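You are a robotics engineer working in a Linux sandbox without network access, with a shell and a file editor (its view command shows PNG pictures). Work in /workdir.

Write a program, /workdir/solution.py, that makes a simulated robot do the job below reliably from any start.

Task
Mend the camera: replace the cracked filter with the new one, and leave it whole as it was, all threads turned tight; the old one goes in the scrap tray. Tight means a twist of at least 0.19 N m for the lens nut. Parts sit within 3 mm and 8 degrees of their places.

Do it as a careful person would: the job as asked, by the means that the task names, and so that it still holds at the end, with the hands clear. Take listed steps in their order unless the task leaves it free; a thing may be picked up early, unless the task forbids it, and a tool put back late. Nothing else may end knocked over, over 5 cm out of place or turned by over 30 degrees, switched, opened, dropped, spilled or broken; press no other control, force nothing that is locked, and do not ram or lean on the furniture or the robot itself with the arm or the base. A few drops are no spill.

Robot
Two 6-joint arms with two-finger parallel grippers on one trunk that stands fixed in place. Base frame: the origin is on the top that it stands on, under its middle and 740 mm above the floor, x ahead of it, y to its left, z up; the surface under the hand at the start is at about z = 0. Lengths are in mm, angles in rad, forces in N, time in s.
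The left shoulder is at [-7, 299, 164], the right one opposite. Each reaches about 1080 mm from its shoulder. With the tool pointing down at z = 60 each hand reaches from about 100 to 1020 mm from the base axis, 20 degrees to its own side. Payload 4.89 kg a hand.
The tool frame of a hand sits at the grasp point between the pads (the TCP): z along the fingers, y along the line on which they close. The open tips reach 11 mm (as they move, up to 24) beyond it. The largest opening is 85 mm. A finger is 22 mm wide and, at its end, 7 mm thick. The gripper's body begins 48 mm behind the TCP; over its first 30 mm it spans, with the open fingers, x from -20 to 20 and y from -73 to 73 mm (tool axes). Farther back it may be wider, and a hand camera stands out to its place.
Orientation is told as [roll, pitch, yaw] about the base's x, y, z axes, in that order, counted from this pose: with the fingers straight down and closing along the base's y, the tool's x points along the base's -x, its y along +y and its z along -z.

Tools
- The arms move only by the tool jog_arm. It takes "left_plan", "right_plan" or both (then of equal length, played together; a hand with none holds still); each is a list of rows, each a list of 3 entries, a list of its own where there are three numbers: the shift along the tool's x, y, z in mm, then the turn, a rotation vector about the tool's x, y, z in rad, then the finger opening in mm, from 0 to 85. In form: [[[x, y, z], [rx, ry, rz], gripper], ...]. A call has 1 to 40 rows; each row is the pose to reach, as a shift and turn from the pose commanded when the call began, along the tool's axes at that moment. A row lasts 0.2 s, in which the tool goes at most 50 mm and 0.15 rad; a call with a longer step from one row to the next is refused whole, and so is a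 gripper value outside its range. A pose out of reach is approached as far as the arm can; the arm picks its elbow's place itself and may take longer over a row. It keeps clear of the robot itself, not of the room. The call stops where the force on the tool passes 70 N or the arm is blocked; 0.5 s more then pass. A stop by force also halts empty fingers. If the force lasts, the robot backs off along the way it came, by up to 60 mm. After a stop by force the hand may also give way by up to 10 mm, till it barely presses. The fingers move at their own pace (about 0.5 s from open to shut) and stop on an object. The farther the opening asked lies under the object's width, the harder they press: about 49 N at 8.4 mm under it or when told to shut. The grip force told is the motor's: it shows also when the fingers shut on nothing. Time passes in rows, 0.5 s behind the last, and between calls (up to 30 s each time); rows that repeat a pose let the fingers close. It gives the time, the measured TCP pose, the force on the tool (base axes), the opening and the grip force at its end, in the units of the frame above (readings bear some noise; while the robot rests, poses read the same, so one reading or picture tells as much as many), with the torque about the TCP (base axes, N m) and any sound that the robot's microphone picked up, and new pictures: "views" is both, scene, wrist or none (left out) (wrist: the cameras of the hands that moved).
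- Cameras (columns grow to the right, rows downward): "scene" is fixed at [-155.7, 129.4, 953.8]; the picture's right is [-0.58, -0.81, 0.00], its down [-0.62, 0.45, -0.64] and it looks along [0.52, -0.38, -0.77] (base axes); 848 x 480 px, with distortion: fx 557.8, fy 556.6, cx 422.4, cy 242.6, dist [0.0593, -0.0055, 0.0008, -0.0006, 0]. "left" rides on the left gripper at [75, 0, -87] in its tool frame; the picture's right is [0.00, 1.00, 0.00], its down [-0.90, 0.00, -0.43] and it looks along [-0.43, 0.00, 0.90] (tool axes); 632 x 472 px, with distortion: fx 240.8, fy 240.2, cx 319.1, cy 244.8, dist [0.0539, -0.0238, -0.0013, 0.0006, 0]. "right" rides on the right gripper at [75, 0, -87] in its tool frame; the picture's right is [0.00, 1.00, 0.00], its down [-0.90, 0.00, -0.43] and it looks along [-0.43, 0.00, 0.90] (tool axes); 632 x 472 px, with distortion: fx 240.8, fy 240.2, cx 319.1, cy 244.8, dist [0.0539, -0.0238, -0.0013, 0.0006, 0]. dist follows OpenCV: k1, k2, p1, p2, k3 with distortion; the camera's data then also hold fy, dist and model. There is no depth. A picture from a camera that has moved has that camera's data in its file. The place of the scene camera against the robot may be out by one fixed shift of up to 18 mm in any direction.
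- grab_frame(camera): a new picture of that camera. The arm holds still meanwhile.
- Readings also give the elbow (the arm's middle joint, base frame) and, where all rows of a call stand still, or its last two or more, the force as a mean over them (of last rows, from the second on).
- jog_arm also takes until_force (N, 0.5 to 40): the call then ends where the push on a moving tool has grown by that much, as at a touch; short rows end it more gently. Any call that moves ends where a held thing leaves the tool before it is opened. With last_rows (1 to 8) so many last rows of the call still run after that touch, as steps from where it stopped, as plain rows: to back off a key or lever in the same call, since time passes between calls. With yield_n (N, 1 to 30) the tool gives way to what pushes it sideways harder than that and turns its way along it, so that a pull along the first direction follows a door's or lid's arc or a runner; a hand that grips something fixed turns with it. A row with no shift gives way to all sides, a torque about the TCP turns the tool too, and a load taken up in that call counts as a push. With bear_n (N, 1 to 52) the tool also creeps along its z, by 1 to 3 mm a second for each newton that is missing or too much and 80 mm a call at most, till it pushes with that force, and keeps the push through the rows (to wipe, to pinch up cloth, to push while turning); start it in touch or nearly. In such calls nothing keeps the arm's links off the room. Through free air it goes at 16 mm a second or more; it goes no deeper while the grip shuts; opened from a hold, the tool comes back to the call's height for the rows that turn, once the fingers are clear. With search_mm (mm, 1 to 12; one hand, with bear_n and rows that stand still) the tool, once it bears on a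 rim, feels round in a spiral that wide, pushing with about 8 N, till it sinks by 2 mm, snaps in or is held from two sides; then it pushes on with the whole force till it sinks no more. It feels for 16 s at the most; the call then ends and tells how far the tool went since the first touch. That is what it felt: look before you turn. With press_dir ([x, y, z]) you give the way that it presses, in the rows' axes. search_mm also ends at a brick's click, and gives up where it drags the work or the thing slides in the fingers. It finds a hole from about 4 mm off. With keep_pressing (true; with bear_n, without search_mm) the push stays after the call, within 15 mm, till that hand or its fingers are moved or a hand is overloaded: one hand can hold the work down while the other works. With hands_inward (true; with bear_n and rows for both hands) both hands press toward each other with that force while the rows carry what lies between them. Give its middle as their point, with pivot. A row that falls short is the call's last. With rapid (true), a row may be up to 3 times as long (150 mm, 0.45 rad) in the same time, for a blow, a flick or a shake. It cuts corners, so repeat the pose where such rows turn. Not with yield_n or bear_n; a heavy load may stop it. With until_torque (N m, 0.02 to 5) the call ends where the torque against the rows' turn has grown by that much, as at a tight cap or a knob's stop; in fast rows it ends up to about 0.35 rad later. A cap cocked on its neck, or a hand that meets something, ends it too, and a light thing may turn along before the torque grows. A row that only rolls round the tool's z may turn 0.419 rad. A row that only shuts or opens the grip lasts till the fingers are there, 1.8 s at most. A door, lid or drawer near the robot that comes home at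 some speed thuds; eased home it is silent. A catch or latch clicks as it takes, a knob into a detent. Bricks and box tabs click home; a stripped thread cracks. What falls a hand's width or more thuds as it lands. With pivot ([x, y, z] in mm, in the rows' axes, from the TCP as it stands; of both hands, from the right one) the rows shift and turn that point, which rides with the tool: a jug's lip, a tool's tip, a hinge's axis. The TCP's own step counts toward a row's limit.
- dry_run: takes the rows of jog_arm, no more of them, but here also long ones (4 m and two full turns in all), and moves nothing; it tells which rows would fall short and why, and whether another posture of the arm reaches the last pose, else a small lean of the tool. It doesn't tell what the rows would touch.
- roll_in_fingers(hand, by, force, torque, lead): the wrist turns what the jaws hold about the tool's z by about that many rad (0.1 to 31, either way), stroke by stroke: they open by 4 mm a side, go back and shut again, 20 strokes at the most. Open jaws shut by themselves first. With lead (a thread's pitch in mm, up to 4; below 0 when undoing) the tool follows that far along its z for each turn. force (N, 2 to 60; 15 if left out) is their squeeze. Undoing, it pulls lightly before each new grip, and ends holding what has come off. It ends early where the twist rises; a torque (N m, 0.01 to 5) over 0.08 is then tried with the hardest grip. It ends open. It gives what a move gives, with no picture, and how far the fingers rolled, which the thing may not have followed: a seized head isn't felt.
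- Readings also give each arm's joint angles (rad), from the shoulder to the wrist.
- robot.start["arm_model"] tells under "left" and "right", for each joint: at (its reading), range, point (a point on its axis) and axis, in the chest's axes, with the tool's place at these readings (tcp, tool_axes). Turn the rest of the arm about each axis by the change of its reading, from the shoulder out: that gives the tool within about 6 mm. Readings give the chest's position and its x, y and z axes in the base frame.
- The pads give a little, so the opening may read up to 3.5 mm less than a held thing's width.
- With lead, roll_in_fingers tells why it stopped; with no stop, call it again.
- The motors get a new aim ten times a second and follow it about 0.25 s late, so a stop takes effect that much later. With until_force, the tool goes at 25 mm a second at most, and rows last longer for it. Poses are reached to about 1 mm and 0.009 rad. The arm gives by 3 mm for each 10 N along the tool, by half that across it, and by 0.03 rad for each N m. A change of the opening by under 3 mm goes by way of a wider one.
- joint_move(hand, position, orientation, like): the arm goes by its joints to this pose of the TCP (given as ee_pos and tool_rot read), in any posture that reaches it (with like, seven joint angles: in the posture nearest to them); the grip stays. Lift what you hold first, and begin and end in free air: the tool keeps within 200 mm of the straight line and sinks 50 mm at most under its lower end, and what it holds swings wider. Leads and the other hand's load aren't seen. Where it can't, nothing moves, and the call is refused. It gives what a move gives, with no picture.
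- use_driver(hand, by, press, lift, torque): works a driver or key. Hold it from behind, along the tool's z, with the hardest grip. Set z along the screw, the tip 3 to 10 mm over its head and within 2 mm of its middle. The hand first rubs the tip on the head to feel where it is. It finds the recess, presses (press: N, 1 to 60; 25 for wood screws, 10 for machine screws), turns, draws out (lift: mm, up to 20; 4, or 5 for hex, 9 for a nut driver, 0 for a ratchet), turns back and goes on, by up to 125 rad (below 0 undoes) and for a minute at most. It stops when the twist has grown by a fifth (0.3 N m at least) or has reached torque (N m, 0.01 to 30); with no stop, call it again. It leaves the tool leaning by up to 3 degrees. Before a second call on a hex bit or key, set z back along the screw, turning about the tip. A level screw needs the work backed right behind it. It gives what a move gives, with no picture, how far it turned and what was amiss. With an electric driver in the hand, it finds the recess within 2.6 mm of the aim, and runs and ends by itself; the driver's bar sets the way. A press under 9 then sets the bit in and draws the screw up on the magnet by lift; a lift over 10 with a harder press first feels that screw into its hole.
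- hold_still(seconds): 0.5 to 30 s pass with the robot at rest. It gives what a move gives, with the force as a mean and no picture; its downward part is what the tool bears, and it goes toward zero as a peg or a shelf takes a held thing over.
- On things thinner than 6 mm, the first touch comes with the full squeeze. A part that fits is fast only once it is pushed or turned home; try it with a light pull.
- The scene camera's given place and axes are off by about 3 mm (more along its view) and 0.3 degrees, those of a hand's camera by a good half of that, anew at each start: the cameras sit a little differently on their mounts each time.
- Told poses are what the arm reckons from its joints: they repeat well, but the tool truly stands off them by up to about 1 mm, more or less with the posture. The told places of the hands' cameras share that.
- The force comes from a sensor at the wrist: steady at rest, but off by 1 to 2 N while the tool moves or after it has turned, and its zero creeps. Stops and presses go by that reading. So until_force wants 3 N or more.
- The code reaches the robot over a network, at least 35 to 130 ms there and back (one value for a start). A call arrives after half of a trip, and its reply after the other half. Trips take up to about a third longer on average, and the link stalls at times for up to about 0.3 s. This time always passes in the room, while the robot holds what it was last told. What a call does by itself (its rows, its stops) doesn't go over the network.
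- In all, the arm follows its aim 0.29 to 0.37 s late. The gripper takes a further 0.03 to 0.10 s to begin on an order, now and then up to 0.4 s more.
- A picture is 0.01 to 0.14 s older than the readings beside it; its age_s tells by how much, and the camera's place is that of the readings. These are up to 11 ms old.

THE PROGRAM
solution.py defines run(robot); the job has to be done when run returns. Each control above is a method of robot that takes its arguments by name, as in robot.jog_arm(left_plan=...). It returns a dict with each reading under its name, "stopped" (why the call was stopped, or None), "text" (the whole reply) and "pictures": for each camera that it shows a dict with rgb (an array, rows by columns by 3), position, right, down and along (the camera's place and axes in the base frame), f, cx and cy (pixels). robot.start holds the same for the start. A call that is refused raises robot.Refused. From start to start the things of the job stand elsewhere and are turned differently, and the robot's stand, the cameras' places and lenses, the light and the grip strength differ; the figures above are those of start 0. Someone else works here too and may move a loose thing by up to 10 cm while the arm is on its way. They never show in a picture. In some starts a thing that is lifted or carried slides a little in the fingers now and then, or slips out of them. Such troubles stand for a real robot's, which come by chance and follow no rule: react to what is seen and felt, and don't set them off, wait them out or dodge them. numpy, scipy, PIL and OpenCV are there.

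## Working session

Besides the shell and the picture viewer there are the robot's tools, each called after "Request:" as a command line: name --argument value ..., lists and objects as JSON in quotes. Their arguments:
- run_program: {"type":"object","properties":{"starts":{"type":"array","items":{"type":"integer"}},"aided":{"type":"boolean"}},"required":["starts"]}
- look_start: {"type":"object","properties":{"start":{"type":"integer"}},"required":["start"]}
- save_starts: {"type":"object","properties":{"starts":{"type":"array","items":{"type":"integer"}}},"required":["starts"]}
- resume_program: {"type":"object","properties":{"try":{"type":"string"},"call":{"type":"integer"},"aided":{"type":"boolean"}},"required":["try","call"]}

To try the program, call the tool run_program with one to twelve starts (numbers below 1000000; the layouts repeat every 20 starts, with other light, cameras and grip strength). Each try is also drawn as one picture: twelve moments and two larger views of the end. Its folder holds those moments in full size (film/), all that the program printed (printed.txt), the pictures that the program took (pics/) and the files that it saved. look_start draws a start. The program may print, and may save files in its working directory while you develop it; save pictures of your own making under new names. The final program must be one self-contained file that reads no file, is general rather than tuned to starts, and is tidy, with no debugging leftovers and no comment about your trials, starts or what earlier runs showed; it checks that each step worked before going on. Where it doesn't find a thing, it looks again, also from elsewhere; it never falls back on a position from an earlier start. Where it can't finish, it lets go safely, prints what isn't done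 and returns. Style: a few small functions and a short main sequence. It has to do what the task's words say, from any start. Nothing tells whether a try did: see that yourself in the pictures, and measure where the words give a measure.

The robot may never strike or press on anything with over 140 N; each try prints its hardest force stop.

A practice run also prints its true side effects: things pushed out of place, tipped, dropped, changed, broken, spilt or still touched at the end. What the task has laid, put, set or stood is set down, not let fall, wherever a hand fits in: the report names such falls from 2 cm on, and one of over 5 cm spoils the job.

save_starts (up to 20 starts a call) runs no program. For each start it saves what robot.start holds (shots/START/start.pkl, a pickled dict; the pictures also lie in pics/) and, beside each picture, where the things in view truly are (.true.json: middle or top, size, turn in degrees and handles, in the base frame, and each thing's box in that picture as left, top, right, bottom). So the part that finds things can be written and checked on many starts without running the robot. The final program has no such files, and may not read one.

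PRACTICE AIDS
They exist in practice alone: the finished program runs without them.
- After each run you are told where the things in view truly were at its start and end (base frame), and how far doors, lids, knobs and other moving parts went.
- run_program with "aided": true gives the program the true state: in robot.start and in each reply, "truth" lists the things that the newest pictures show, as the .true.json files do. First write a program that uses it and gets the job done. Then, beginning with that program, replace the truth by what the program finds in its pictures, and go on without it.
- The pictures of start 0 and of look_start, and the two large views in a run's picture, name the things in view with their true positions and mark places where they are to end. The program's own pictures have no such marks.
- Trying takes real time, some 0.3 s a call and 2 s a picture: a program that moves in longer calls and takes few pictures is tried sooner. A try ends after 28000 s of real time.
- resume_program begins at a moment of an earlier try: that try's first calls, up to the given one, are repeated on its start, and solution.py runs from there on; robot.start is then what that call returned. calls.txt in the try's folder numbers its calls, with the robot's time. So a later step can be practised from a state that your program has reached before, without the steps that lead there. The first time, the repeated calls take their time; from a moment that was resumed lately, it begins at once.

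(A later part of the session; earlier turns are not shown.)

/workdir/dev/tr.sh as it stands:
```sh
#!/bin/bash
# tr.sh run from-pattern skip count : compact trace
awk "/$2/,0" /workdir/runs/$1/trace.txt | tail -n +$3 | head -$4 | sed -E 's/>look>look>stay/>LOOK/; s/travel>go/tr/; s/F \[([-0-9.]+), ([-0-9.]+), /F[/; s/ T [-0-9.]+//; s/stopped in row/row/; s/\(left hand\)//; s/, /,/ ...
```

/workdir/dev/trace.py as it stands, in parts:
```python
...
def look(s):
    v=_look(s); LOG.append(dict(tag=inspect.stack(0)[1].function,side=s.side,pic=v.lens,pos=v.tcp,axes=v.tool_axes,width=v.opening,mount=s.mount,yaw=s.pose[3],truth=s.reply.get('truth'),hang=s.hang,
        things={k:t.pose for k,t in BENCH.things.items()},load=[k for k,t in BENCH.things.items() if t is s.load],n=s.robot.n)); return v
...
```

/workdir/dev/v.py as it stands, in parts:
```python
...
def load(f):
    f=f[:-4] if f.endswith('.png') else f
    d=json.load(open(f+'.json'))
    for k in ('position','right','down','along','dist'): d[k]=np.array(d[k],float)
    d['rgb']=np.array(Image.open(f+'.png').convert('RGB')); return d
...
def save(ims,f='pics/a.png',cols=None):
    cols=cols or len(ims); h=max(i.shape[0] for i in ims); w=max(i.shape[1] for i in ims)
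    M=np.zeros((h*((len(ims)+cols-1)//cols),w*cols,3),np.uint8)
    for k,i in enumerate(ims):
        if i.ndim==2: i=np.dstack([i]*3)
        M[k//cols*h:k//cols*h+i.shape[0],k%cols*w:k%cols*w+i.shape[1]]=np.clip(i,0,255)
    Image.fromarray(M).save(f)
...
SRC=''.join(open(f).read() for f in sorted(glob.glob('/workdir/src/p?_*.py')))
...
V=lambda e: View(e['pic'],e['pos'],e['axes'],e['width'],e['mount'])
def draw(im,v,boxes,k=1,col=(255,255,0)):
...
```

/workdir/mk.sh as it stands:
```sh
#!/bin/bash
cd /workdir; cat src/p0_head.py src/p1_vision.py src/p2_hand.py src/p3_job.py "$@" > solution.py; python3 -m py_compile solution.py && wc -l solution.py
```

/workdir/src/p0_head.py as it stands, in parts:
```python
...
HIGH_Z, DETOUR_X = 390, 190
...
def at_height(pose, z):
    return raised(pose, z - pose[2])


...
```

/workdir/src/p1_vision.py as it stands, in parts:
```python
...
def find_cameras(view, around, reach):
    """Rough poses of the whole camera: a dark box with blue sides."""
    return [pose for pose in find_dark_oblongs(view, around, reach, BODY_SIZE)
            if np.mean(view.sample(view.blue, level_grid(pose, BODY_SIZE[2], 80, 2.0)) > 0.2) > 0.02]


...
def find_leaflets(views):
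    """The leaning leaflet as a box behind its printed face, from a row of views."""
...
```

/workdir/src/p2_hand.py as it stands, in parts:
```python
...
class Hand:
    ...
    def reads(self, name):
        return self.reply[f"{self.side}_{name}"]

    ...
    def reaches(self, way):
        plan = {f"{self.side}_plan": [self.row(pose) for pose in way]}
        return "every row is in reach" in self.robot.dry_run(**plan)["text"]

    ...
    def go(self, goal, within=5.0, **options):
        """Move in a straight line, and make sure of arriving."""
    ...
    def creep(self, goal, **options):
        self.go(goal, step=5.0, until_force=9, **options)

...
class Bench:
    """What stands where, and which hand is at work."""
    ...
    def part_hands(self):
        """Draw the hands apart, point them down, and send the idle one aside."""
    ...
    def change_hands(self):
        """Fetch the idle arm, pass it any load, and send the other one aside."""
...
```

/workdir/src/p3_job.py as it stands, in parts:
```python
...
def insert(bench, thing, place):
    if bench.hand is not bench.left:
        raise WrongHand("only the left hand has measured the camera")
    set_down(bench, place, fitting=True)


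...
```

Request:
run_program --starts '[29,101,105,108,110,112,114,115,116,117,118,119]'

```text
start 29: the program ran to its end; ended at 960 s after 259 calls; force stops 0; side effects: none; picture: runs/018_start29/film.png
truly, at the start (base frame, mm): new filter middle [395.0, -190.0, 7.0], turned -89.0 degrees; lens block middle [280.0, -15.0, 89.0], turned -90.0 degrees; lens nut middle [280.0, 41.0, 88.0], turned -90.0 degrees; lens nut middle [280.0, -71.0, 88.0], turned -90.0 degrees; scrap tray top [280.0, -335.0, 4.0], turned -90.0 degrees; leaflet middle [562.0, -108.0, 133.0], turned -94.0 degrees; notebook middle [560.0, -485.0, 7.0], turned -83.0 degrees; masking tape middle [575.0, -750.0, 13.0], turned -90.0 degrees
truly, at the end (base frame, mm): lens block middle [281.0, -15.0, 89.0], turned -90.0 degrees; lens nut middle [280.0, 41.0, 88.0], turned -164.0 degrees; lens nut middle [280.0, -71.0, 88.0], turned 176.0 degrees; cracked filter middle [280.0, -336.0, 11.0], turned -101.0 degrees; scrap tray top [280.0, -335.0, 4.0], turned -90.0 degrees; leaflet middle [562.0, -108.0, 133.0], turned -94.0 degrees; scrap tray middle [280.0, -335.0, 11.0], turned -90.0 degrees
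The camera is mended.

start 101: the program ran to its end; ended at 123 s after 80 calls; force stops 0; side effects: none; picture: runs/018_start101/film.png
truly, at the start (base frame, mm): new filter middle [100.0, -39.0, 7.0], turned 66.0 degrees; lens block middle [130.0, 135.0, 89.0], turned -90.0 degrees; lens nut middle [130.0, 191.0, 88.0], turned -90.0 degrees; lens nut middle [130.0, 79.0, 88.0], turned -90.0 degrees; scrap tray top [142.0, -142.0, 4.0], turned 78.0 degrees; leaflet middle [372.0, 39.0, 133.0], turned -100.0 degrees; parts bin middle [420.0, 635.0, 63.0], turned -90.0 degrees; scrap tray middle [142.0, -142.0, 11.0], turned 78.0 degrees
truly, at the end (base frame, mm): new filter middle [100.0, -39.0, 7.0], turned 66.0 degrees; lens block middle [130.0, 135.0, 89.0], turned -90.0 degrees; lens nut middle [130.0, 191.0, 88.0], turned -90.0 degrees; lens nut middle [130.0, 79.0, 88.0], turned -90.0 degrees; scrap tray top [142.0, -142.0, 4.0], turned 78.0 degrees; leaflet middle [379.0, 37.0, 133.0], turned -100.0 degrees; scrap tray middle [142.0, -142.0, 11.0], turned 78.0 degrees; white mailer left front ear middle [-118.0, -954.0, 2.0], turned to -0.0 degrees (shut 90.0, open 0.0); white mailer left inner wall middle [-30.0, -879.0, 2.0], turned to 0.0 degrees (shut 90.0, open 0.0); white mailer left wall top middle [-30.0, -912.0, 2.0], turned to 0.0 degrees (shut 90.0, open 0.0); white mailer left outer wall middle [-30.0, -946.0, 2.0], turned to -0.0 degrees (shut 90.0, open 0.0); vision chip case middle [15.0, -760.0, 9.0], turned -6.0 degrees; notebook middle [410.0, -335.0, 7.0], turned -83.0 degrees; white mailer front wall middle [-119.0, -1080.0, 2.0], turned to 0.0 degrees (shut 90.0, open 0.0); white mailer left back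 ear middle [58.0, -954.0, 2.0], turned to 0.0 degrees (shut 90.0, open 0.0)
truly, parts that move: white mailer left front ear turns from 90 (shut) to 0 (open) degrees: -0 at the start, -0 to -0 on the way, -0 at the end; white mailer left inner wall turns from 90 (shut) to 0 (open) degrees: 0 at the start, 0 to 0 on the way, 0 at the end; white mailer left wall top turns from 90 (shut) to 0 (open) degrees: 0 at the start, 0 to 0 on the way, 0 at the end; white mailer left outer wall turns from 90 (shut) to 0 (open) degrees: -0 at the start, -0 to -0 on the way, -0 at the end; white mailer front wall turns from 90 (shut) to 0 (open) degrees: 0 at the start, 0 to 0 on the way, 0 at the end; white mailer left back ear turns from 90 (shut) to 0 (open) degrees: 0 at the start, 0 to 0 on the way, 0 at the end
Looking again: the nuts do not show where the camera should have them.
Looking again: the nuts do not show where the camera should have them.
Looking again: the nuts do not show where the camera should have them.
Giving up: the camera cannot be measured. Not done: left nut, put aside; right nut, put aside; lens block, put aside; cracked filter, put in tray; new filter, put in place; lens block, put in place; left nut, screw tight; right nut, screw tight

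start 105: the program ran to its end; ended at 973 s after 265 calls; force stops 0; side effects: none; picture: runs/018_start105/film.png
truly, at the start (base frame, mm): new filter middle [81.0, -69.0, 7.0], turned -21.0 degrees; lens block middle [180.0, 35.0, 89.0], turned -90.0 degrees; lens nut middle [180.0, 91.0, 88.0], turned -90.0 degrees; lens nut middle [180.0, -21.0, 88.0], turned -90.0 degrees; scrap tray top [156.0, -194.0, 4.0], turned -37.0 degrees; leaflet middle [379.0, 134.0, 133.0], turned -89.0 degrees; notebook middle [460.0, -435.0, 7.0], turned -83.0 degrees; parts bin middle [470.0, 535.0, 63.0], turned -90.0 degrees
truly, at the end (base frame, mm): lens block middle [180.0, 35.0, 89.0], turned -90.0 degrees; lens nut middle [180.0, 91.0, 88.0], turned -126.0 degrees; lens nut middle [180.0, -21.0, 88.0], turned -29.0 degrees; cracked filter middle [157.0, -194.0, 11.0], turned -90.0 degrees; scrap tray top [156.0, -194.0, 4.0], turned -37.0 degrees; scrap tray middle [156.0, -194.0, 11.0], turned -37.0 degrees; leaflet middle [379.0, 134.0, 133.0], turned -89.0 degrees; vision chip case middle [65.0, -860.0, 9.0], turned -6.0 degrees; white mailer left inner wall middle [21.0, -979.0, 2.0], turned to 0.0 degrees (shut 90.0, open 0.0); white mailer left front ear middle [-68.0, -1054.0, 2.0], turned to -0.0 degrees (shut 90.0, open 0.0); white mailer left wall top middle [21.0, -1012.0, 2.0], turned to 0.0 degrees (shut 90.0, open 0.0)
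truly, parts that move: white mailer left inner wall turns from 90 (shut) to 0 (open) degrees: 0 at the start, 0 to 0 on the way, 0 at the end; white mailer left front ear turns from 90 (shut) to 0 (open) degrees: -0 at the start, -0 to -0 on the way, -0 at the end; white mailer left wall top turns from 90 (shut) to 0 (open) degrees: 0 at the start, 0 to 0 on the way, 0 at the end
The camera is mended.

start 108: the program ran to its end; ended at 799 s after 411 calls; force stops 0; side effects: none; picture: runs/018_start108/film.png
truly, at the start (base frame, mm): new filter middle [150.0, -75.0, 7.0], turned 103.0 degrees; lens block middle [180.0, 85.0, 89.0], turned -90.0 degrees; lens nut middle [180.0, 141.0, 88.0], turned -90.0 degrees; lens nut middle [180.0, 29.0, 88.0], turned -90.0 degrees; scrap tray top [180.0, -235.0, 4.0], turned -90.0 degrees; leaflet middle [412.0, 128.0, 133.0], turned -89.0 degrees
truly, at the end (base frame, mm): new filter middle [180.0, 85.0, 65.0], turned 103.0 degrees; lens block middle [56.0, 213.0, 30.0], turned -125.0 degrees; lens nut middle [264.0, -71.0, 8.0], turned -134.0 degrees; lens nut middle [83.0, -167.0, 8.0], turned -163.0 degrees; cracked filter middle [182.0, -236.0, 11.0], turned -90.0 degrees; scrap tray top [180.0, -235.0, 4.0], turned -90.0 degrees; leaflet middle [412.0, 128.0, 133.0], turned -89.0 degrees; white mailer left front ear middle [-68.0, -1004.0, 2.0], turned to -0.0 degrees (shut 90.0, open 0.0); white mailer left inner wall middle [21.0, -929.0, 2.0], turned to 0.0 degrees (shut 90.0, open 0.0); vision chip case middle [65.0, -810.0, 9.0], turned -6.0 degrees; white mailer left wall top middle [21.0, -962.0, 2.0], turned to 0.0 degrees (shut 90.0, open 0.0); white mailer left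 outer wall middle [21.0, -996.0, 2.0], turned to -0.0 degrees (shut 90.0, open 0.0)
truly, parts that move: white mailer left front ear turns from 90 (shut) to 0 (open) degrees: -0 at the start, -0 to -0 on the way, -0 at the end; white mailer left inner wall turns from 90 (shut) to 0 (open) degrees: 0 at the start, 0 to 0 on the way, 0 at the end; white mailer left wall top turns from 90 (shut) to 0 (open) degrees: 0 at the start, 0 to 0 on the way, 0 at the end; white mailer left outer wall turns from 90 (shut) to 0 (open) degrees: -0 at the start, -0 to -0 on the way, -0 at the end
The lens block: it slipped out of the fingers.
The lens block: this hand cannot get at it.
The lens block: this hand cannot get at it.
The lens block: this hand cannot get at it.
The lens block: this hand cannot get at it.
The lens block: this hand cannot get at it.
The lens block: this hand cannot get at it.
The lens block: this hand cannot get at it.
Giving up: too many tries with the lens block. Not done: lens block, put in place; left nut, screw tight; right nut, screw tight

start 110: the program ran to its end; ended at 985 s after 277 calls; force stops 0; side effects: none; picture: runs/018_start110/film.png
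truly, at the start (base frame, mm): new filter middle [378.0, 103.0, 7.0], turned -154.0 degrees; lens block middle [280.0, 85.0, 89.0], turned -90.0 degrees; lens nut middle [280.0, 141.0, 88.0], turned -90.0 degrees; lens nut middle [280.0, 29.0, 88.0], turned -90.0 degrees; scrap tray top [280.0, -235.0, 4.0], turned -90.0 degrees; leaflet middle [540.0, 69.0, 133.0], turned -90.0 degrees; parts bin middle [570.0, 585.0, 63.0], turned -90.0 degrees; notebook middle [560.0, -385.0, 7.0], turned -83.0 degrees; scrap tray middle [280.0, -235.0, 11.0], turned -90.0 degrees
truly, at the end (base frame, mm): lens block middle [280.0, 85.0, 89.0], turned -90.0 degrees; lens nut middle [280.0, 141.0, 88.0], turned -146.0 degrees; lens nut middle [280.0, 29.0, 88.0], turned -174.0 degrees; cracked filter middle [280.0, -235.0, 11.0], turned -90.0 degrees; scrap tray top [280.0, -235.0, 4.0], turned -90.0 degrees; leaflet middle [540.0, 69.0, 133.0], turned -90.0 degrees; scrap tray middle [280.0, -235.0, 11.0], turned -90.0 degrees; white mailer left front ear middle [32.0, -1004.0, 2.0], turned to -0.0 degrees (shut 90.0, open 0.0)
truly, parts that move: white mailer left front ear turns from 90 (shut) to 0 (open) degrees: -0 at the start, -0 to -0 on the way, -0 at the end
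The new filter: it is no longer where it was seen.
The camera is mended.

start 112: the program ran to its end; ended at 989 s after 268 calls; force stops 0; side effects: none; picture: runs/018_start112/film.png
truly, at the start (base frame, mm): new filter middle [82.0, -193.0, 7.0], turned 158.0 degrees; lens block middle [230.0, -15.0, 89.0], turned -90.0 degrees; lens nut middle [230.0, 41.0, 88.0], turned -90.0 degrees; lens nut middle [230.0, -71.0, 88.0], turned -90.0 degrees; scrap tray top [278.0, -176.0, 4.0], turned -150.0 degrees; notebook middle [510.0, -485.0, 7.0], turned -83.0 degrees; leaflet middle [497.0, -109.0, 133.0], turned -85.0 degrees; scrap tray middle [278.0, -176.0, 11.0], turned -150.0 degrees
truly, at the end (base frame, mm): lens block middle [230.0, -15.0, 89.0], turned -90.0 degrees; lens nut middle [230.0, 41.0, 88.0], turned -150.0 degrees; lens nut middle [230.0, -71.0, 88.0], turned 155.0 degrees; cracked filter middle [278.0, -176.0, 11.0], turned -90.0 degrees; scrap tray top [278.0, -176.0, 4.0], turned -150.0 degrees; scrap tray middle [278.0, -176.0, 11.0], turned -150.0 degrees; leaflet middle [497.0, -109.0, 133.0], turned -85.0 degrees
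The camera is mended.

start 114: the program ran to its end; ended at 1032 s after 268 calls; force stops 0; side effects: none; picture: runs/018_start114/film.png
truly, at the start (base frame, mm): new filter middle [165.0, -186.0, 7.0], turned 51.0 degrees; lens block middle [130.0, -15.0, 89.0], turned -90.0 degrees; lens nut middle [130.0, 41.0, 88.0], turned -90.0 degrees; lens nut middle [130.0, -71.0, 88.0], turned -90.0 degrees; scrap tray top [46.0, -178.0, 4.0], turned 137.0 degrees; leaflet middle [351.0, -27.0, 133.0], turned -81.0 degrees; notebook middle [410.0, -485.0, 7.0], turned -83.0 degrees
truly, at the end (base frame, mm): lens block middle [130.0, -14.0, 89.0], turned -90.0 degrees; lens nut middle [130.0, 41.0, 88.0], turned -91.0 degrees; lens nut middle [130.0, -71.0, 88.0], turned -47.0 degrees; cracked filter middle [48.0, -179.0, 11.0], turned -90.0 degrees; scrap tray top [46.0, -178.0, 4.0], turned 137.0 degrees; scrap tray middle [46.0, -178.0, 11.0], turned 137.0 degrees; leaflet middle [351.0, -27.0, 133.0], turned -81.0 degrees; vision chip case middle [15.0, -910.0, 9.0], turned -6.0 degrees; white mailer left inner wall middle [-29.0, -1029.0, 2.0], turned to 0.0 degrees (shut 90.0, open 0.0); white mailer left wall top middle [-29.0, -1062.0, 2.0], turned to 0.0 degrees (shut 90.0, open 0.0)
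truly, parts that move: white mailer left inner wall turns from 90 (shut) to 0 (open) degrees: 0 at the start, 0 to 0 on the way, 0 at the end; white mailer left wall top turns from 90 (shut) to 0 (open) degrees: 0 at the start, 0 to 0 on the way, 0 at the end
The camera is mended.

start 115: the program ran to its end; ended at 1001 s after 268 calls; force stops 0; side effects: none; picture: runs/018_start115/film.png
truly, at the start (base frame, mm): new filter middle [310.0, -164.0, 7.0], turned 108.0 degrees; lens block middle [230.0, 35.0, 89.0], turned -90.0 degrees; lens nut middle [230.0, 91.0, 88.0], turned -90.0 degrees; lens nut middle [230.0, -21.0, 88.0], turned -90.0 degrees; scrap tray top [170.0, -247.0, 4.0], turned -22.0 degrees; leaflet middle [392.0, 165.0, 133.0], turned -84.0 degrees; notebook middle [510.0, -435.0, 7.0], turned -83.0 degrees; scrap tray middle [170.0, -247.0, 11.0], turned -22.0 degrees
truly, at the end (base frame, mm): lens block middle [230.0, 35.0, 89.0], turned -90.0 degrees; lens nut middle [230.0, 91.0, 88.0], turned -169.0 degrees; lens nut middle [230.0, -21.0, 88.0], turned -150.0 degrees; cracked filter middle [169.0, -247.0, 11.0], turned -90.0 degrees; scrap tray top [170.0, -247.0, 4.0], turned -22.0 degrees; leaflet middle [392.0, 165.0, 133.0], turned -84.0 degrees; scrap tray middle [170.0, -247.0, 11.0], turned -22.0 degrees; white mailer left front ear middle [-18.0, -1054.0, 2.0], turned to -0.0 degrees (shut 90.0, open 0.0)
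truly, parts that move: white mailer left front ear turns from 90 (shut) to 0 (open) degrees: -0 at the start, -0 to -0 on the way, -0 at the end
The camera is mended.

start 116: the program ran to its end; ended at 1006 s after 261 calls; force stops 0; side effects: none; picture: runs/018_start116/film.png
truly, at the start (base frame, mm): new filter middle [461.0, -91.0, 7.0], turned 131.0 degrees; lens block middle [330.0, 85.0, 89.0], turned -90.0 degrees; lens nut middle [330.0, 141.0, 88.0], turned -90.0 degrees; lens nut middle [330.0, 29.0, 88.0], turned -90.0 degrees; scrap tray top [305.0, -141.0, 4.0], turned 155.0 degrees; leaflet middle [615.0, 48.0, 133.0], turned -91.0 degrees; notebook middle [610.0, -385.0, 7.0], turned -83.0 degrees; scrap tray middle [305.0, -141.0, 11.0], turned 155.0 degrees
truly, at the end (base frame, mm): lens block middle [330.0, 85.0, 89.0], turned -90.0 degrees; lens nut middle [330.0, 141.0, 88.0], turned -127.0 degrees; lens nut middle [330.0, 29.0, 88.0], turned -171.0 degrees; cracked filter middle [306.0, -142.0, 11.0], turned -90.0 degrees; scrap tray top [305.0, -141.0, 4.0], turned 155.0 degrees; scrap tray middle [305.0, -141.0, 11.0], turned 155.0 degrees; leaflet middle [615.0, 48.0, 133.0], turned -91.0 degrees
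The camera is mended.

start 117: the program ran to its end; ended at 957 s after 256 calls; force stops 0; side effects: none; picture: runs/018_start117/film.png
truly, at the start (base frame, mm): new filter middle [59.0, -208.0, 7.0], turned 14.0 degrees; lens block middle [130.0, 35.0, 89.0], turned -90.0 degrees; lens nut middle [130.0, 91.0, 88.0], turned -90.0 degrees; lens nut middle [130.0, -21.0, 88.0], turned -90.0 degrees; scrap tray top [170.0, -137.0, 4.0], turned 84.0 degrees; leaflet middle [394.0, -67.0, 133.0], turned -95.0 degrees; notebook middle [410.0, -435.0, 7.0], turned -83.0 degrees
truly, at the end (base frame, mm): lens block middle [130.0, 35.0, 89.0], turned -90.0 degrees; lens nut middle [130.0, 91.0, 88.0], turned 171.0 degrees; lens nut middle [130.0, -21.0, 88.0], turned -27.0 degrees; cracked filter middle [170.0, -136.0, 11.0], turned -91.0 degrees; scrap tray top [170.0, -137.0, 4.0], turned 84.0 degrees; scrap tray middle [170.0, -137.0, 11.0], turned 84.0 degrees; leaflet middle [394.0, -67.0, 133.0], turned -95.0 degrees; vision chip case middle [15.0, -860.0, 9.0], turned -6.0 degrees; white mailer left inner wall middle [-29.0, -979.0, 2.0], turned to 0.0 degrees (shut 90.0, open 0.0); white mailer left wall top middle [-29.0, -1012.0, 2.0], turned to 0.0 degrees (shut 90.0, open 0.0); white mailer left front ear middle [-118.0, -1054.0, 2.0], turned to -0.0 degrees (shut 90.0, open 0.0); white mailer left outer wall middle [-29.0, -1046.0, 2.0], turned to -0.0 degrees (shut 90.0, open 0.0)
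truly, parts that move: white mailer left inner wall turns from 90 (shut) to 0 (open) degrees: 0 at the start, 0 to 0 on the way, 0 at the end; white mailer left wall top turns from 90 (shut) to 0 (open) degrees: 0 at the start, 0 to 0 on the way, 0 at the end; white mailer left front ear turns from 90 (shut) to 0 (open) degrees: -0 at the start, -0 to -0 on the way, -0 at the end; white mailer left outer wall turns from 90 (shut) to 0 (open) degrees: -0 at the start, -0 to -0 on the way, -0 at the end
The camera is mended.

start 118: the program ran to its end; ended at 996 s after 269 calls; force stops 0; side effects: none; picture: runs/018_start118/film.png
truly, at the start (base frame, mm): new filter middle [383.0, -97.0, 7.0], turned 91.0 degrees; lens block middle [330.0, 35.0, 89.0], turned -90.0 degrees; lens nut middle [330.0, 91.0, 88.0], turned -90.0 degrees; lens nut middle [330.0, -21.0, 88.0], turned -90.0 degrees; scrap tray top [343.0, -258.0, 4.0], turned 167.0 degrees; leaflet middle [586.0, 65.0, 133.0], turned -94.0 degrees; notebook middle [610.0, -435.0, 7.0], turned -83.0 degrees; scrap tray middle [343.0, -258.0, 11.0], turned 167.0 degrees
truly, at the end (base frame, mm): lens block middle [330.0, 34.0, 89.0], turned -90.0 degrees; lens nut middle [330.0, 91.0, 88.0], turned -146.0 degrees; lens nut middle [330.0, -21.0, 88.0], turned -172.0 degrees; cracked filter middle [343.0, -258.0, 11.0], turned -90.0 degrees; scrap tray top [343.0, -258.0, 4.0], turned 167.0 degrees; leaflet middle [586.0, 65.0, 133.0], turned -94.0 degrees; scrap tray middle [343.0, -258.0, 11.0], turned 167.0 degrees
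truly, parts that move: white mailer left inner wall turns from 90 (shut) to 0 (open) degrees: 0 at the start, 0 to 0 on the way, 0 at the end
The camera is mended.

start 119: the program ran to its end; ended at 1019 s after 256 calls; force stops 0; side effects: none; picture: runs/018_start119/film.png
truly, at the start (base frame, mm): new filter middle [230.0, -12.0, 7.0], turned -147.0 degrees; lens block middle [130.0, 35.0, 89.0], turned -90.0 degrees; lens nut middle [130.0, 91.0, 88.0], turned -90.0 degrees; lens nut middle [130.0, -21.0, 88.0], turned -90.0 degrees; scrap tray top [45.0, -236.0, 4.0], turned 93.0 degrees; leaflet middle [395.0, -66.0, 133.0], turned -83.0 degrees; notebook middle [410.0, -435.0, 7.0], turned -83.0 degrees
truly, at the end (base frame, mm): lens block middle [130.0, 35.0, 89.0], turned -90.0 degrees; lens nut middle [130.0, 91.0, 88.0], turned 169.0 degrees; lens nut middle [130.0, -21.0, 88.0], turned -63.0 degrees; cracked filter middle [45.0, -235.0, 11.0], turned -90.0 degrees; scrap tray top [45.0, -236.0, 4.0], turned 93.0 degrees; leaflet middle [395.0, -66.0, 133.0], turned -83.0 degrees; scrap tray middle [45.0, -236.0, 11.0], turned 93.0 degrees; vision chip case middle [15.0, -860.0, 9.0], turned -6.0 degrees; white mailer left inner wall middle [-29.0, -979.0, 2.0], turned to 0.0 degrees (shut 90.0, open 0.0); white mailer left wall top middle [-29.0, -1012.0, 2.0], turned to 0.0 degrees (shut 90.0, open 0.0); white mailer left front ear middle [-118.0, -1054.0, 2.0], turned to -0.0 degrees (shut 90.0, open 0.0); white mailer left outer wall middle [-29.0, -1046.0, 2.0], turned to -0.0 degrees (shut 90.0, open 0.0)
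truly, parts that move: white mailer left inner wall turns from 90 (shut) to 0 (open) degrees: 0 at the start, 0 to 0 on the way, 0 at the end; white mailer left wall top turns from 90 (shut) to 0 (open) degrees: 0 at the start, 0 to 0 on the way, 0 at the end; white mailer left front ear turns from 90 (shut) to 0 (open) degrees: -0 at the start, -0 to -0 on the way, -0 at the end; white mailer left outer wall turns from 90 (shut) to 0 (open) degrees: -0 at the start, -0 to -0 on the way, -0 at the end
The camera is mended.
```

```bash
cd /workdir && dev/tr.sh 018_start101 "measure_camera" 1 14; dev/tr.sh 018_start108 "STEP lens block put_in_place" 12 24; grep DRY runs/018_start108/trace.txt | cut -c1-150 | sed -E 's/^[0-9]+ [a-z_>]+ //; s/[0-9]+\.?[0-9]*$//' | sort | uniq -c | sort -rn | head -5; cat > /tmp/a.py <<'E'
import sys; sys.path.insert(0,'dev')
from v import *
exec(SRC)
L=pickle.load(open('runs/018_start101/log.pkl','rb'))
views=[V(e) for e in L[:8]]
lf=find_leaflets(views); print(lf)
for v in views: print(np.array(find_cameras(v,[*v.eye[:2],0],300)))
save([cv2.resize(draw(np.array(L[i]['pic']['rgb']),V(L[i]),lf),(421,315),interpolation=cv2.INTER_AREA) for i in (0,3,4,8,10,12)],cols=3)
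E
python3 /tmp/a.py
```

```text
24 take_stock>measure_camera>tr l 38.8 [310.7,18.3,389.7] [0.0,1.266] F[-3.6] w 85.2 0.1    
25 take_stock>measure_camera>tr l 40.7 [310.2,17.7,175.1] [0.005,1.265] F[-3.2] w 85.2 0.2    
26 take_stock>measure_camera>LOOK l 41.6 [310.1,17.7,175.2] [0.005,1.265] F[-3.2] w 85.2 0.0    PIC8
27 take_stock>measure_camera>tr l 43.0 [309.8,18.0,219.6] [-0.004,1.265] F[-3.9] w 85.2 0.2    
28 take_stock>measure_camera>tr l 45.2 [311.2,18.2,220.3] [-0.004,0.482] F[-1.3] w 85.2 0.0    
29 take_stock>measure_camera>tr l 46.5 [311.1,17.5,150.7] [0.004,0.475] F[-0.6] w 85.2 0.1    
30 take_stock>measure_camera>LOOK l 47.4 [311.1,17.5,150.8] [0.004,0.475] F[-0.7] w 85.2 0.1    PIC9
31 take_stock>measure_camera>tr l 48.6 [311.4,17.5,195.4] [0.004,0.475] F[-1.8] w 85.2 0.1    
32 take_stock>measure_camera>tr l 50.7 [310.6,17.6,195.9] [0.004,-0.3] F[1.0] w 85.2 0.0    
33 take_stock>measure_camera>tr l 52.0 [310.7,18.6,149.8] [-0.005,-0.309] F[1.5] w 85.2 0.2    
34 take_stock>measure_camera>LOOK l 52.9 [310.7,18.5,150.0] [-0.007,-0.309] F[1.4] w 85.2 0.0    PIC10
35 take_stock>measure_camera>tr l 54.3 [310.9,18.5,209.9] [0.002,-0.309] F[0.7] w 85.2 0.0    
36 take_stock>measure_camera>tr l 56.4 [310.9,18.5,209.7] [0.002,-1.087] F[2.9] w 85.2 0.0    
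37 take_stock>measure_camera>tr l 57.7 [311.4,17.7,151.1] [0.0,-1.096] F[5.0] w 85.2 0.7    
   fit pick [ 72.76 133.09  -0.    -0.  ] 1.0
   hang [ -0.339  -0.008 -51.3    -0.003]
176 take>pick>lift>go l 595.7 [73.0,133.1,75.1] [0.002,0.0] F[-1.8] w 36.0 36.2    
177 put_in_place>insert>set_down>tr l 597.5 [74.0,133.9,190.3] [0.002,0.001] F[-0.2] w 27.1 0.1    
178 let_go l 598.4 [73.9,134.0,190.2] [0.002,0.0] F[-0.7] w 27.1 0.0   row 2 : the held thing left the tool; the comman 
180 take>locate>tr l 600.1 [73.6,134.3,247.8] [0.002,0.001] F[-0.2] w 49.9 0.0    
181 take>locate>LOOK l 601.1 [73.6,134.3,247.8] [0.002,0.0] F[-0.5] w 49.9 0.2    PIC40
182 let_go l 603.2 [73.6,134.3,247.8] [0.002,0.001] F[-0.3] w 49.9 0.0    
183 change_hands>tr l 605.0 [73.2,133.7,390.2] [-0.003,0.0] F[-0.6] w 49.9 0.1    
184 change_hands>tr l 607.5 [369.7,330.5,389.6] [0.002,0.0] F[-0.4] w 49.9 0.1    
185 change_hands>go r 610.3 [230.0,-759.8,380.2] [0.0,-1.206] F[-3.2] w 85.2 0.1    
186 change_hands>go r 612.5 [379.2,-559.4,389.6] [0.0,-0.496] F[-1.6] w 85.2 0.1    
187 change_hands>go r 614.7 [369.3,-330.5,390.2] [-0.002,-0.002] F[-0.4] w 85.2 0.0    
188 change_hands>part_hands>go l 615.9 [370.4,330.0,390.8] [-0.002,0.0] F[-0.6] w 49.9 0.1    
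189 change_hands>part_hands>go l 618.0 [379.4,559.9,389.2] [0.0,0.503] F[0.6] w 49.9 0.2    
190 change_hands>part_hands>go l 620.2 [230.6,760.1,380.8] [-0.003,1.199] F[1.7] w 49.9 0.1    
191 change_hands>part_hands>go r 621.4 [370.4,-329.7,390.2] [-0.002,-0.002] F[-0.1] w 85.2 0.1    
192 take>locate>roomiest>reaches DRY right hand would fall short: row 2,3 (row 2: the arm would meet the other arm; short by 4
193 take>locate>roomiest>reaches DRY right hand would fall short: row 2,3 (row 2: the arm would meet the other arm; short by 4
194 take>locate>roomiest>reaches DRY right hand would fall short: row 2,3 (row 2: the arm would meet the other arm; short by 4
195 take>locate>roomiest>reaches DRY right hand would fall short: row 2,3 (row 2: the arm would meet the other arm; short by 4
196 take>locate>roomiest>reaches DRY right hand would fall short: row 2,3 (row 2: the arm would meet the other arm; short by 4
197 take>locate>roomiest>reaches DRY right hand would fall short: row 2,3 (row 2: the arm would meet the other arm; short by 5
198 take>locate>roomiest>reaches DRY right hand would fall short: row 2,3 (row 2: the arm would meet the other arm; short by 5
    108 DRY right hand would fall short: row 2, 3 (row 2: the arm would meet the other arm; short by 
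     36 DRY left hand would fall short: row 3 (row 3: the arm would meet the robot's body; short by 
[Box(centre=array([ 372.59,   27.5 ,  120.06]), axes=array([[ 0.88,  0.17,  0.45],
       [-0.15,  0.98, -0.08],
       [-0.45,  0.  ,  0.89]]), half=array([  30. ,  220.3,  148.5]))]
[[447.2  190.9    0.    -0.44]
 [171.2  133.9    0.     0.  ]]
[[471.8  187.3    0.    -0.52]
 [129.8  133.3    0.     0.  ]
 [357.8   55.3    0.    -1.31]
 [306.8   13.3    0.    -0.26]]
[[501.2  191.1    0.    -0.52]
 [309.2   14.1    0.    -0.35]]
[[312.    13.5    0.    -0.35]
 [336.    70.5    0.    -0.52]
 [495.   193.5    0.     0.  ]]
[[129.1  127.5    0.     0.  ]
 [312.1   22.5    0.    -0.35]]
[[132.9  127.6    0.     0.  ]
 [309.9   25.6    0.    -0.26]
 [318.9   82.6    0.     0.  ]]
[[132.1  127.2    0.     0.  ]
 [348.1   61.2    0.    -1.22]
 [312.1   22.2    0.     0.  ]]
[[ 441.1   299.      0.      0.  ]
 [ 441.1  -457.      0.     -1.57]]
```

View /workdir/pics/a.png

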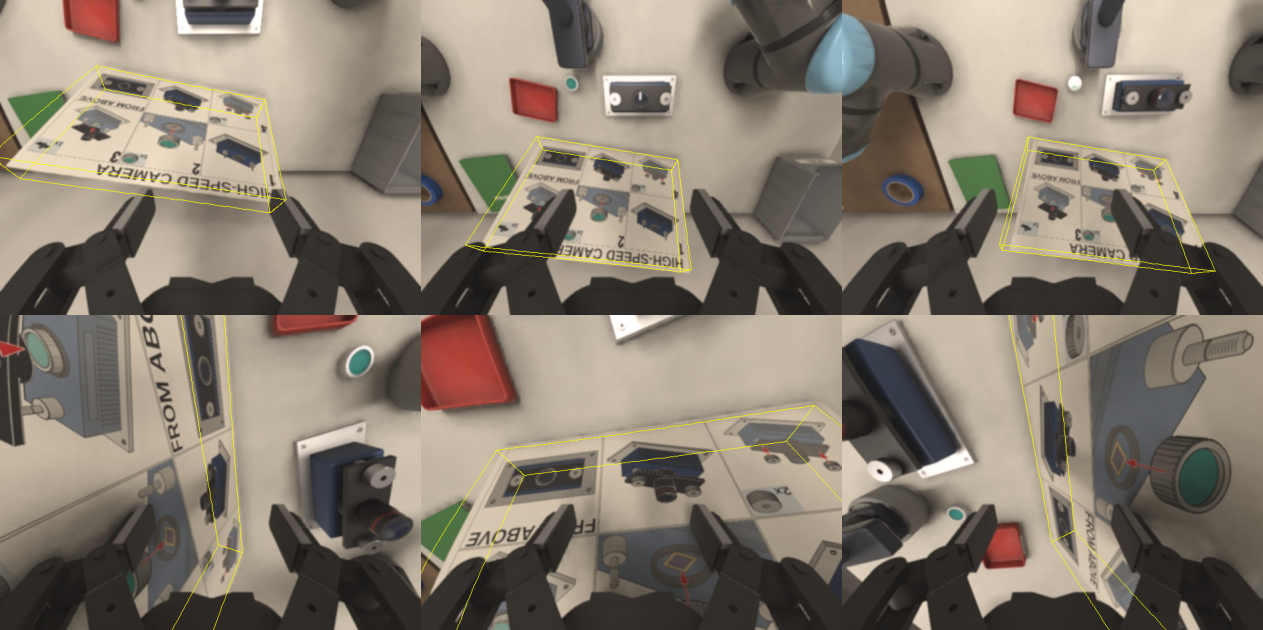

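```bash
cd /workdir && grep "DRY left" runs/018_start108/trace.txt | head -3 | cut -c40-200; cat > dev/x1.py <<'E'

def _run(robot):
    bench=Bench(robot)
    for hand in (bench.right, bench.left): hand.go(at_height(hand.pose, HIGH_Z))
    bench.part_hands(); bench.left.opening=bench.right.opening=48
    def probe(hand,z0):
        for ang in (-120,-90,-60,-30):
            out=''
            for r in (110,140,170,200,220,240):
                p=np.array([60+r*np.cos(np.radians(ang)),420+r*np.sin(np.radians(ang)),28,0]); ok=0
                for yaw in (0,1.57*-hand.sign):
                    p[3]=yaw; ok+=hand.reaches([at_height(p,z0),p])
                out+=str(ok)
            print(hand.side,ang,out,end='; ')
        print()
    bench.left.go((200,100,390,0)); probe(bench.left,200)
    bench.change_hands(); bench.left.look(); bench.left.go((230,760,380,-1.2)); bench.left.look(); bench.left.go((230,760,380,1.2))
    probe(bench.right,390)
    bench.left.creep((200,940,380,1.2)); bench.left.look()
    probe(bench.right,390)
E
./mk.sh dev/trace.py dev/x1.py
```

```text
s DRY left hand would fall short: row 3 (row 3: the arm would meet the robot's body; short by 76
s DRY left hand would fall short: row 3 (row 3: the arm would meet the robot's body; short by 14
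s DRY left hand would fall short: row 3 (row 3: the arm would meet the robot's body; short by 14
998 solution.py
```

Request:
run_program --starts '[2]' --aided true

```text
start 2: the program ran to its end; ended at 53 s after 117 calls; force stops 0; side effects: none; picture: runs/019_start2/film.png
truly, at the start (base frame, mm): lens block middle [130.0, -65.0, 89.0], turned -90.0 degrees; lens nut middle [130.0, -9.0, 88.0], turned -90.0 degrees; lens nut middle [130.0, -121.0, 88.0], turned -90.0 degrees; scrap tray top [143.0, -258.0, 4.0], turned 163.0 degrees; leaflet middle [375.0, 53.0, 133.0], turned -96.0 degrees; notebook middle [410.0, -535.0, 7.0], turned -83.0 degrees
truly, at the end (base frame, mm): new filter middle [28.0, -283.0, 7.0], turned 84.0 degrees; lens block middle [130.0, -65.0, 89.0], turned -90.0 degrees; lens nut middle [130.0, -9.0, 88.0], turned -90.0 degrees; lens nut middle [130.0, -121.0, 88.0], turned -90.0 degrees; scrap tray top [143.0, -258.0, 4.0], turned 163.0 degrees; notebook middle [410.0, -535.0, 7.0], turned -83.0 degrees
left -120 000000; left -90 000000; left -60 000000; left -30 000000; 
right -120 000022; right -90 000000; right -60 000000; right -30 000000; 
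 in _run
    bench.left.creep((200,940,380,1.2)); bench.left.look()
    ~~~~~~~~~~~~~~~~^^^^^^^^^^^^^^^^^^^
  File "solution.py", line 468, in creep
    self.go(goal, step=5.0, until_force=9, **options)
    ~~~~~~~^^^^^^^^^^^^^^^^^^^^^^^^^^^^^^^^^^^^^^^^^^
  File "solution.py", line 465, in go
    raise Trouble("the hand was stopped on its way")
<run_path>.Trouble: the hand was stopped on its way
```

```bash
cd /workdir && grep -v DRY runs/019_start2/trace.txt | grep creep | head -2 | cut -c1-200;  grep "DRY left" runs/019_start2/trace.txt | sed -n '9,12p;21,24p' | cut -c20-200; cat > /tmp/a.py <<'E'
import sys; sys.path.insert(0,'dev')
from v import *
L=pickle.load(open('runs/019_start2/log.pkl','rb'))
f=sorted(glob.glob('runs/019_start2/film/*'))
save([e['pic']['rgb'] for e in L],cols=2)
E
python3 /tmp/a.py
```

```text
117 _run>creep>go l 53.1 [207.5, 895.2, 380.5] [-0.005, 1.201] F [0.2, -1.3, 0.8] T -0.03 w 48.4 0.0   stopped in row 30 (left hand): the force on the tool changed by as muc 
    bench.left.creep((200,940,380,1.2)); bench.left.look()
es DRY left hand would fall short: row 2 (row 2: the arm would meet the robot's body; short by 30
es DRY left hand would fall short: row 2 (row 2: the arm would meet the robot's body; short by 73
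es DRY left hand would fall short: row 2 (row 2: the arm would meet the robot's body; short by 11
es DRY left hand would fall short: row 2 (row 2: the arm would meet the robot's body; short by 11
es DRY left hand would fall short: row 2 (row 2: the arm would meet the robot's body; short by 30
es DRY left hand would fall short: row 2 (row 2: the arm would meet the robot's body; short by 30
es DRY left hand would fall short: row 2 (row 2: the arm would meet the robot's body; short by 11
es DRY left hand would fall short: row 2 (row 2: the arm would meet the robot's body; short by 11
```

View /workdir/pics/a.png

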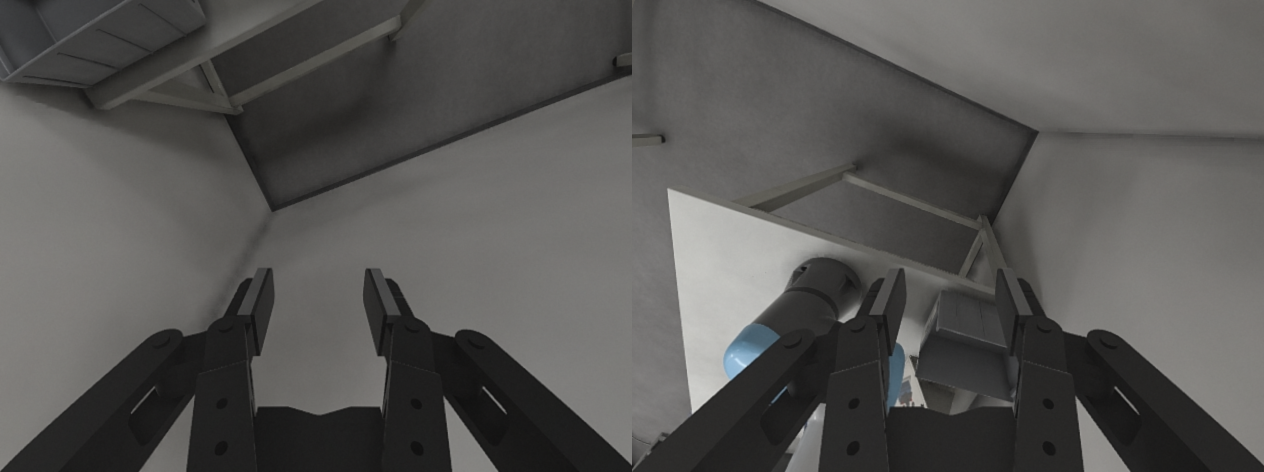

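```bash
cd /workdir && cat > dev/x1.py <<'E'

def _run(robot):
    bench=Bench(robot)
    for hand in (bench.right, bench.left): hand.go(at_height(hand.pose, HIGH_Z))
    bench.part_hands(); bench.left.opening=bench.right.opening=48
    def probe(hand,z0,radii):
        for ang in (-110,-90,-70,-50,-30,-10):
            out=''
            for r in radii:
                p=np.array([60+r*np.cos(np.radians(ang)),420+r*np.sin(np.radians(ang)),26,0]); ok=0
                for yaw in (0,1.57*-hand.sign):
                    p[3]=yaw; ok+=hand.reaches([at_height(p,z0),p])
                out+=str(ok)
            print(hand.side[0],ang,out,end='; ')
        print()
    bench.left.go((200,100,390,0)); probe(bench.left,200,(250,260,270,280,290))
    bench.change_hands()
    bench.left.go((60,790,380,2.6)); bench.left.look()
    bench.left.creep((-100,770,380,2.6)); bench.left.look()
    for g in ((-250,730,380,2.6),(-390,640,380,2.6)):
        bench.left.creep(g); bench.left.look(); print(bench.left.reads('elbow'))
        probe(bench.right,390,(110,140,170,200,230,260))
E
./mk.sh dev/trace.py dev/x1.py
```

```text
1000 solution.py
```

Request:
run_program --starts '[2]' --aided true

```text
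start 2: the program ran to its end; ended at 70 s after 228 calls; force stops 0; side effects: none; picture: runs/020_start2/film.png
truly, at the start (base frame, mm): lens block middle [130.0, -65.0, 89.0], turned -90.0 degrees; lens nut middle [130.0, -9.0, 88.0], turned -90.0 degrees; lens nut middle [130.0, -121.0, 88.0], turned -90.0 degrees; scrap tray top [143.0, -258.0, 4.0], turned 163.0 degrees; leaflet middle [375.0, 53.0, 133.0], turned -96.0 degrees; notebook middle [410.0, -535.0, 7.0], turned -83.0 degrees
truly, at the end (base frame, mm): new filter middle [28.0, -283.0, 7.0], turned 84.0 degrees; lens block middle [130.0, -65.0, 89.0], turned -90.0 degrees; lens nut middle [130.0, -9.0, 88.0], turned -90.0 degrees; lens nut middle [130.0, -121.0, 88.0], turned -90.0 degrees; scrap tray top [143.0, -258.0, 4.0], turned 163.0 degrees; notebook middle [410.0, -535.0, 7.0], turned -83.0 degrees
l -110 22222; l -90 22222; l -70 22222; l -50 22222; l -30 22222; l -10 22222; 
[126.9, 393.0, 583.0]
r -110 012220; r -90 012222; r -70 012222; r -50 002222; r -30 000222; r -10 000000; 
[67.9, 426.0, 589.0]
r -110 012220; r -90 012222; r -70 012222; r -50 012222; r -30 002222; r -10 000000;
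```

```bash
cd /workdir && sed -i 's/019_/020_/g' /tmp/a.py && python3 /tmp/a.py
```

```text
(no output)
```

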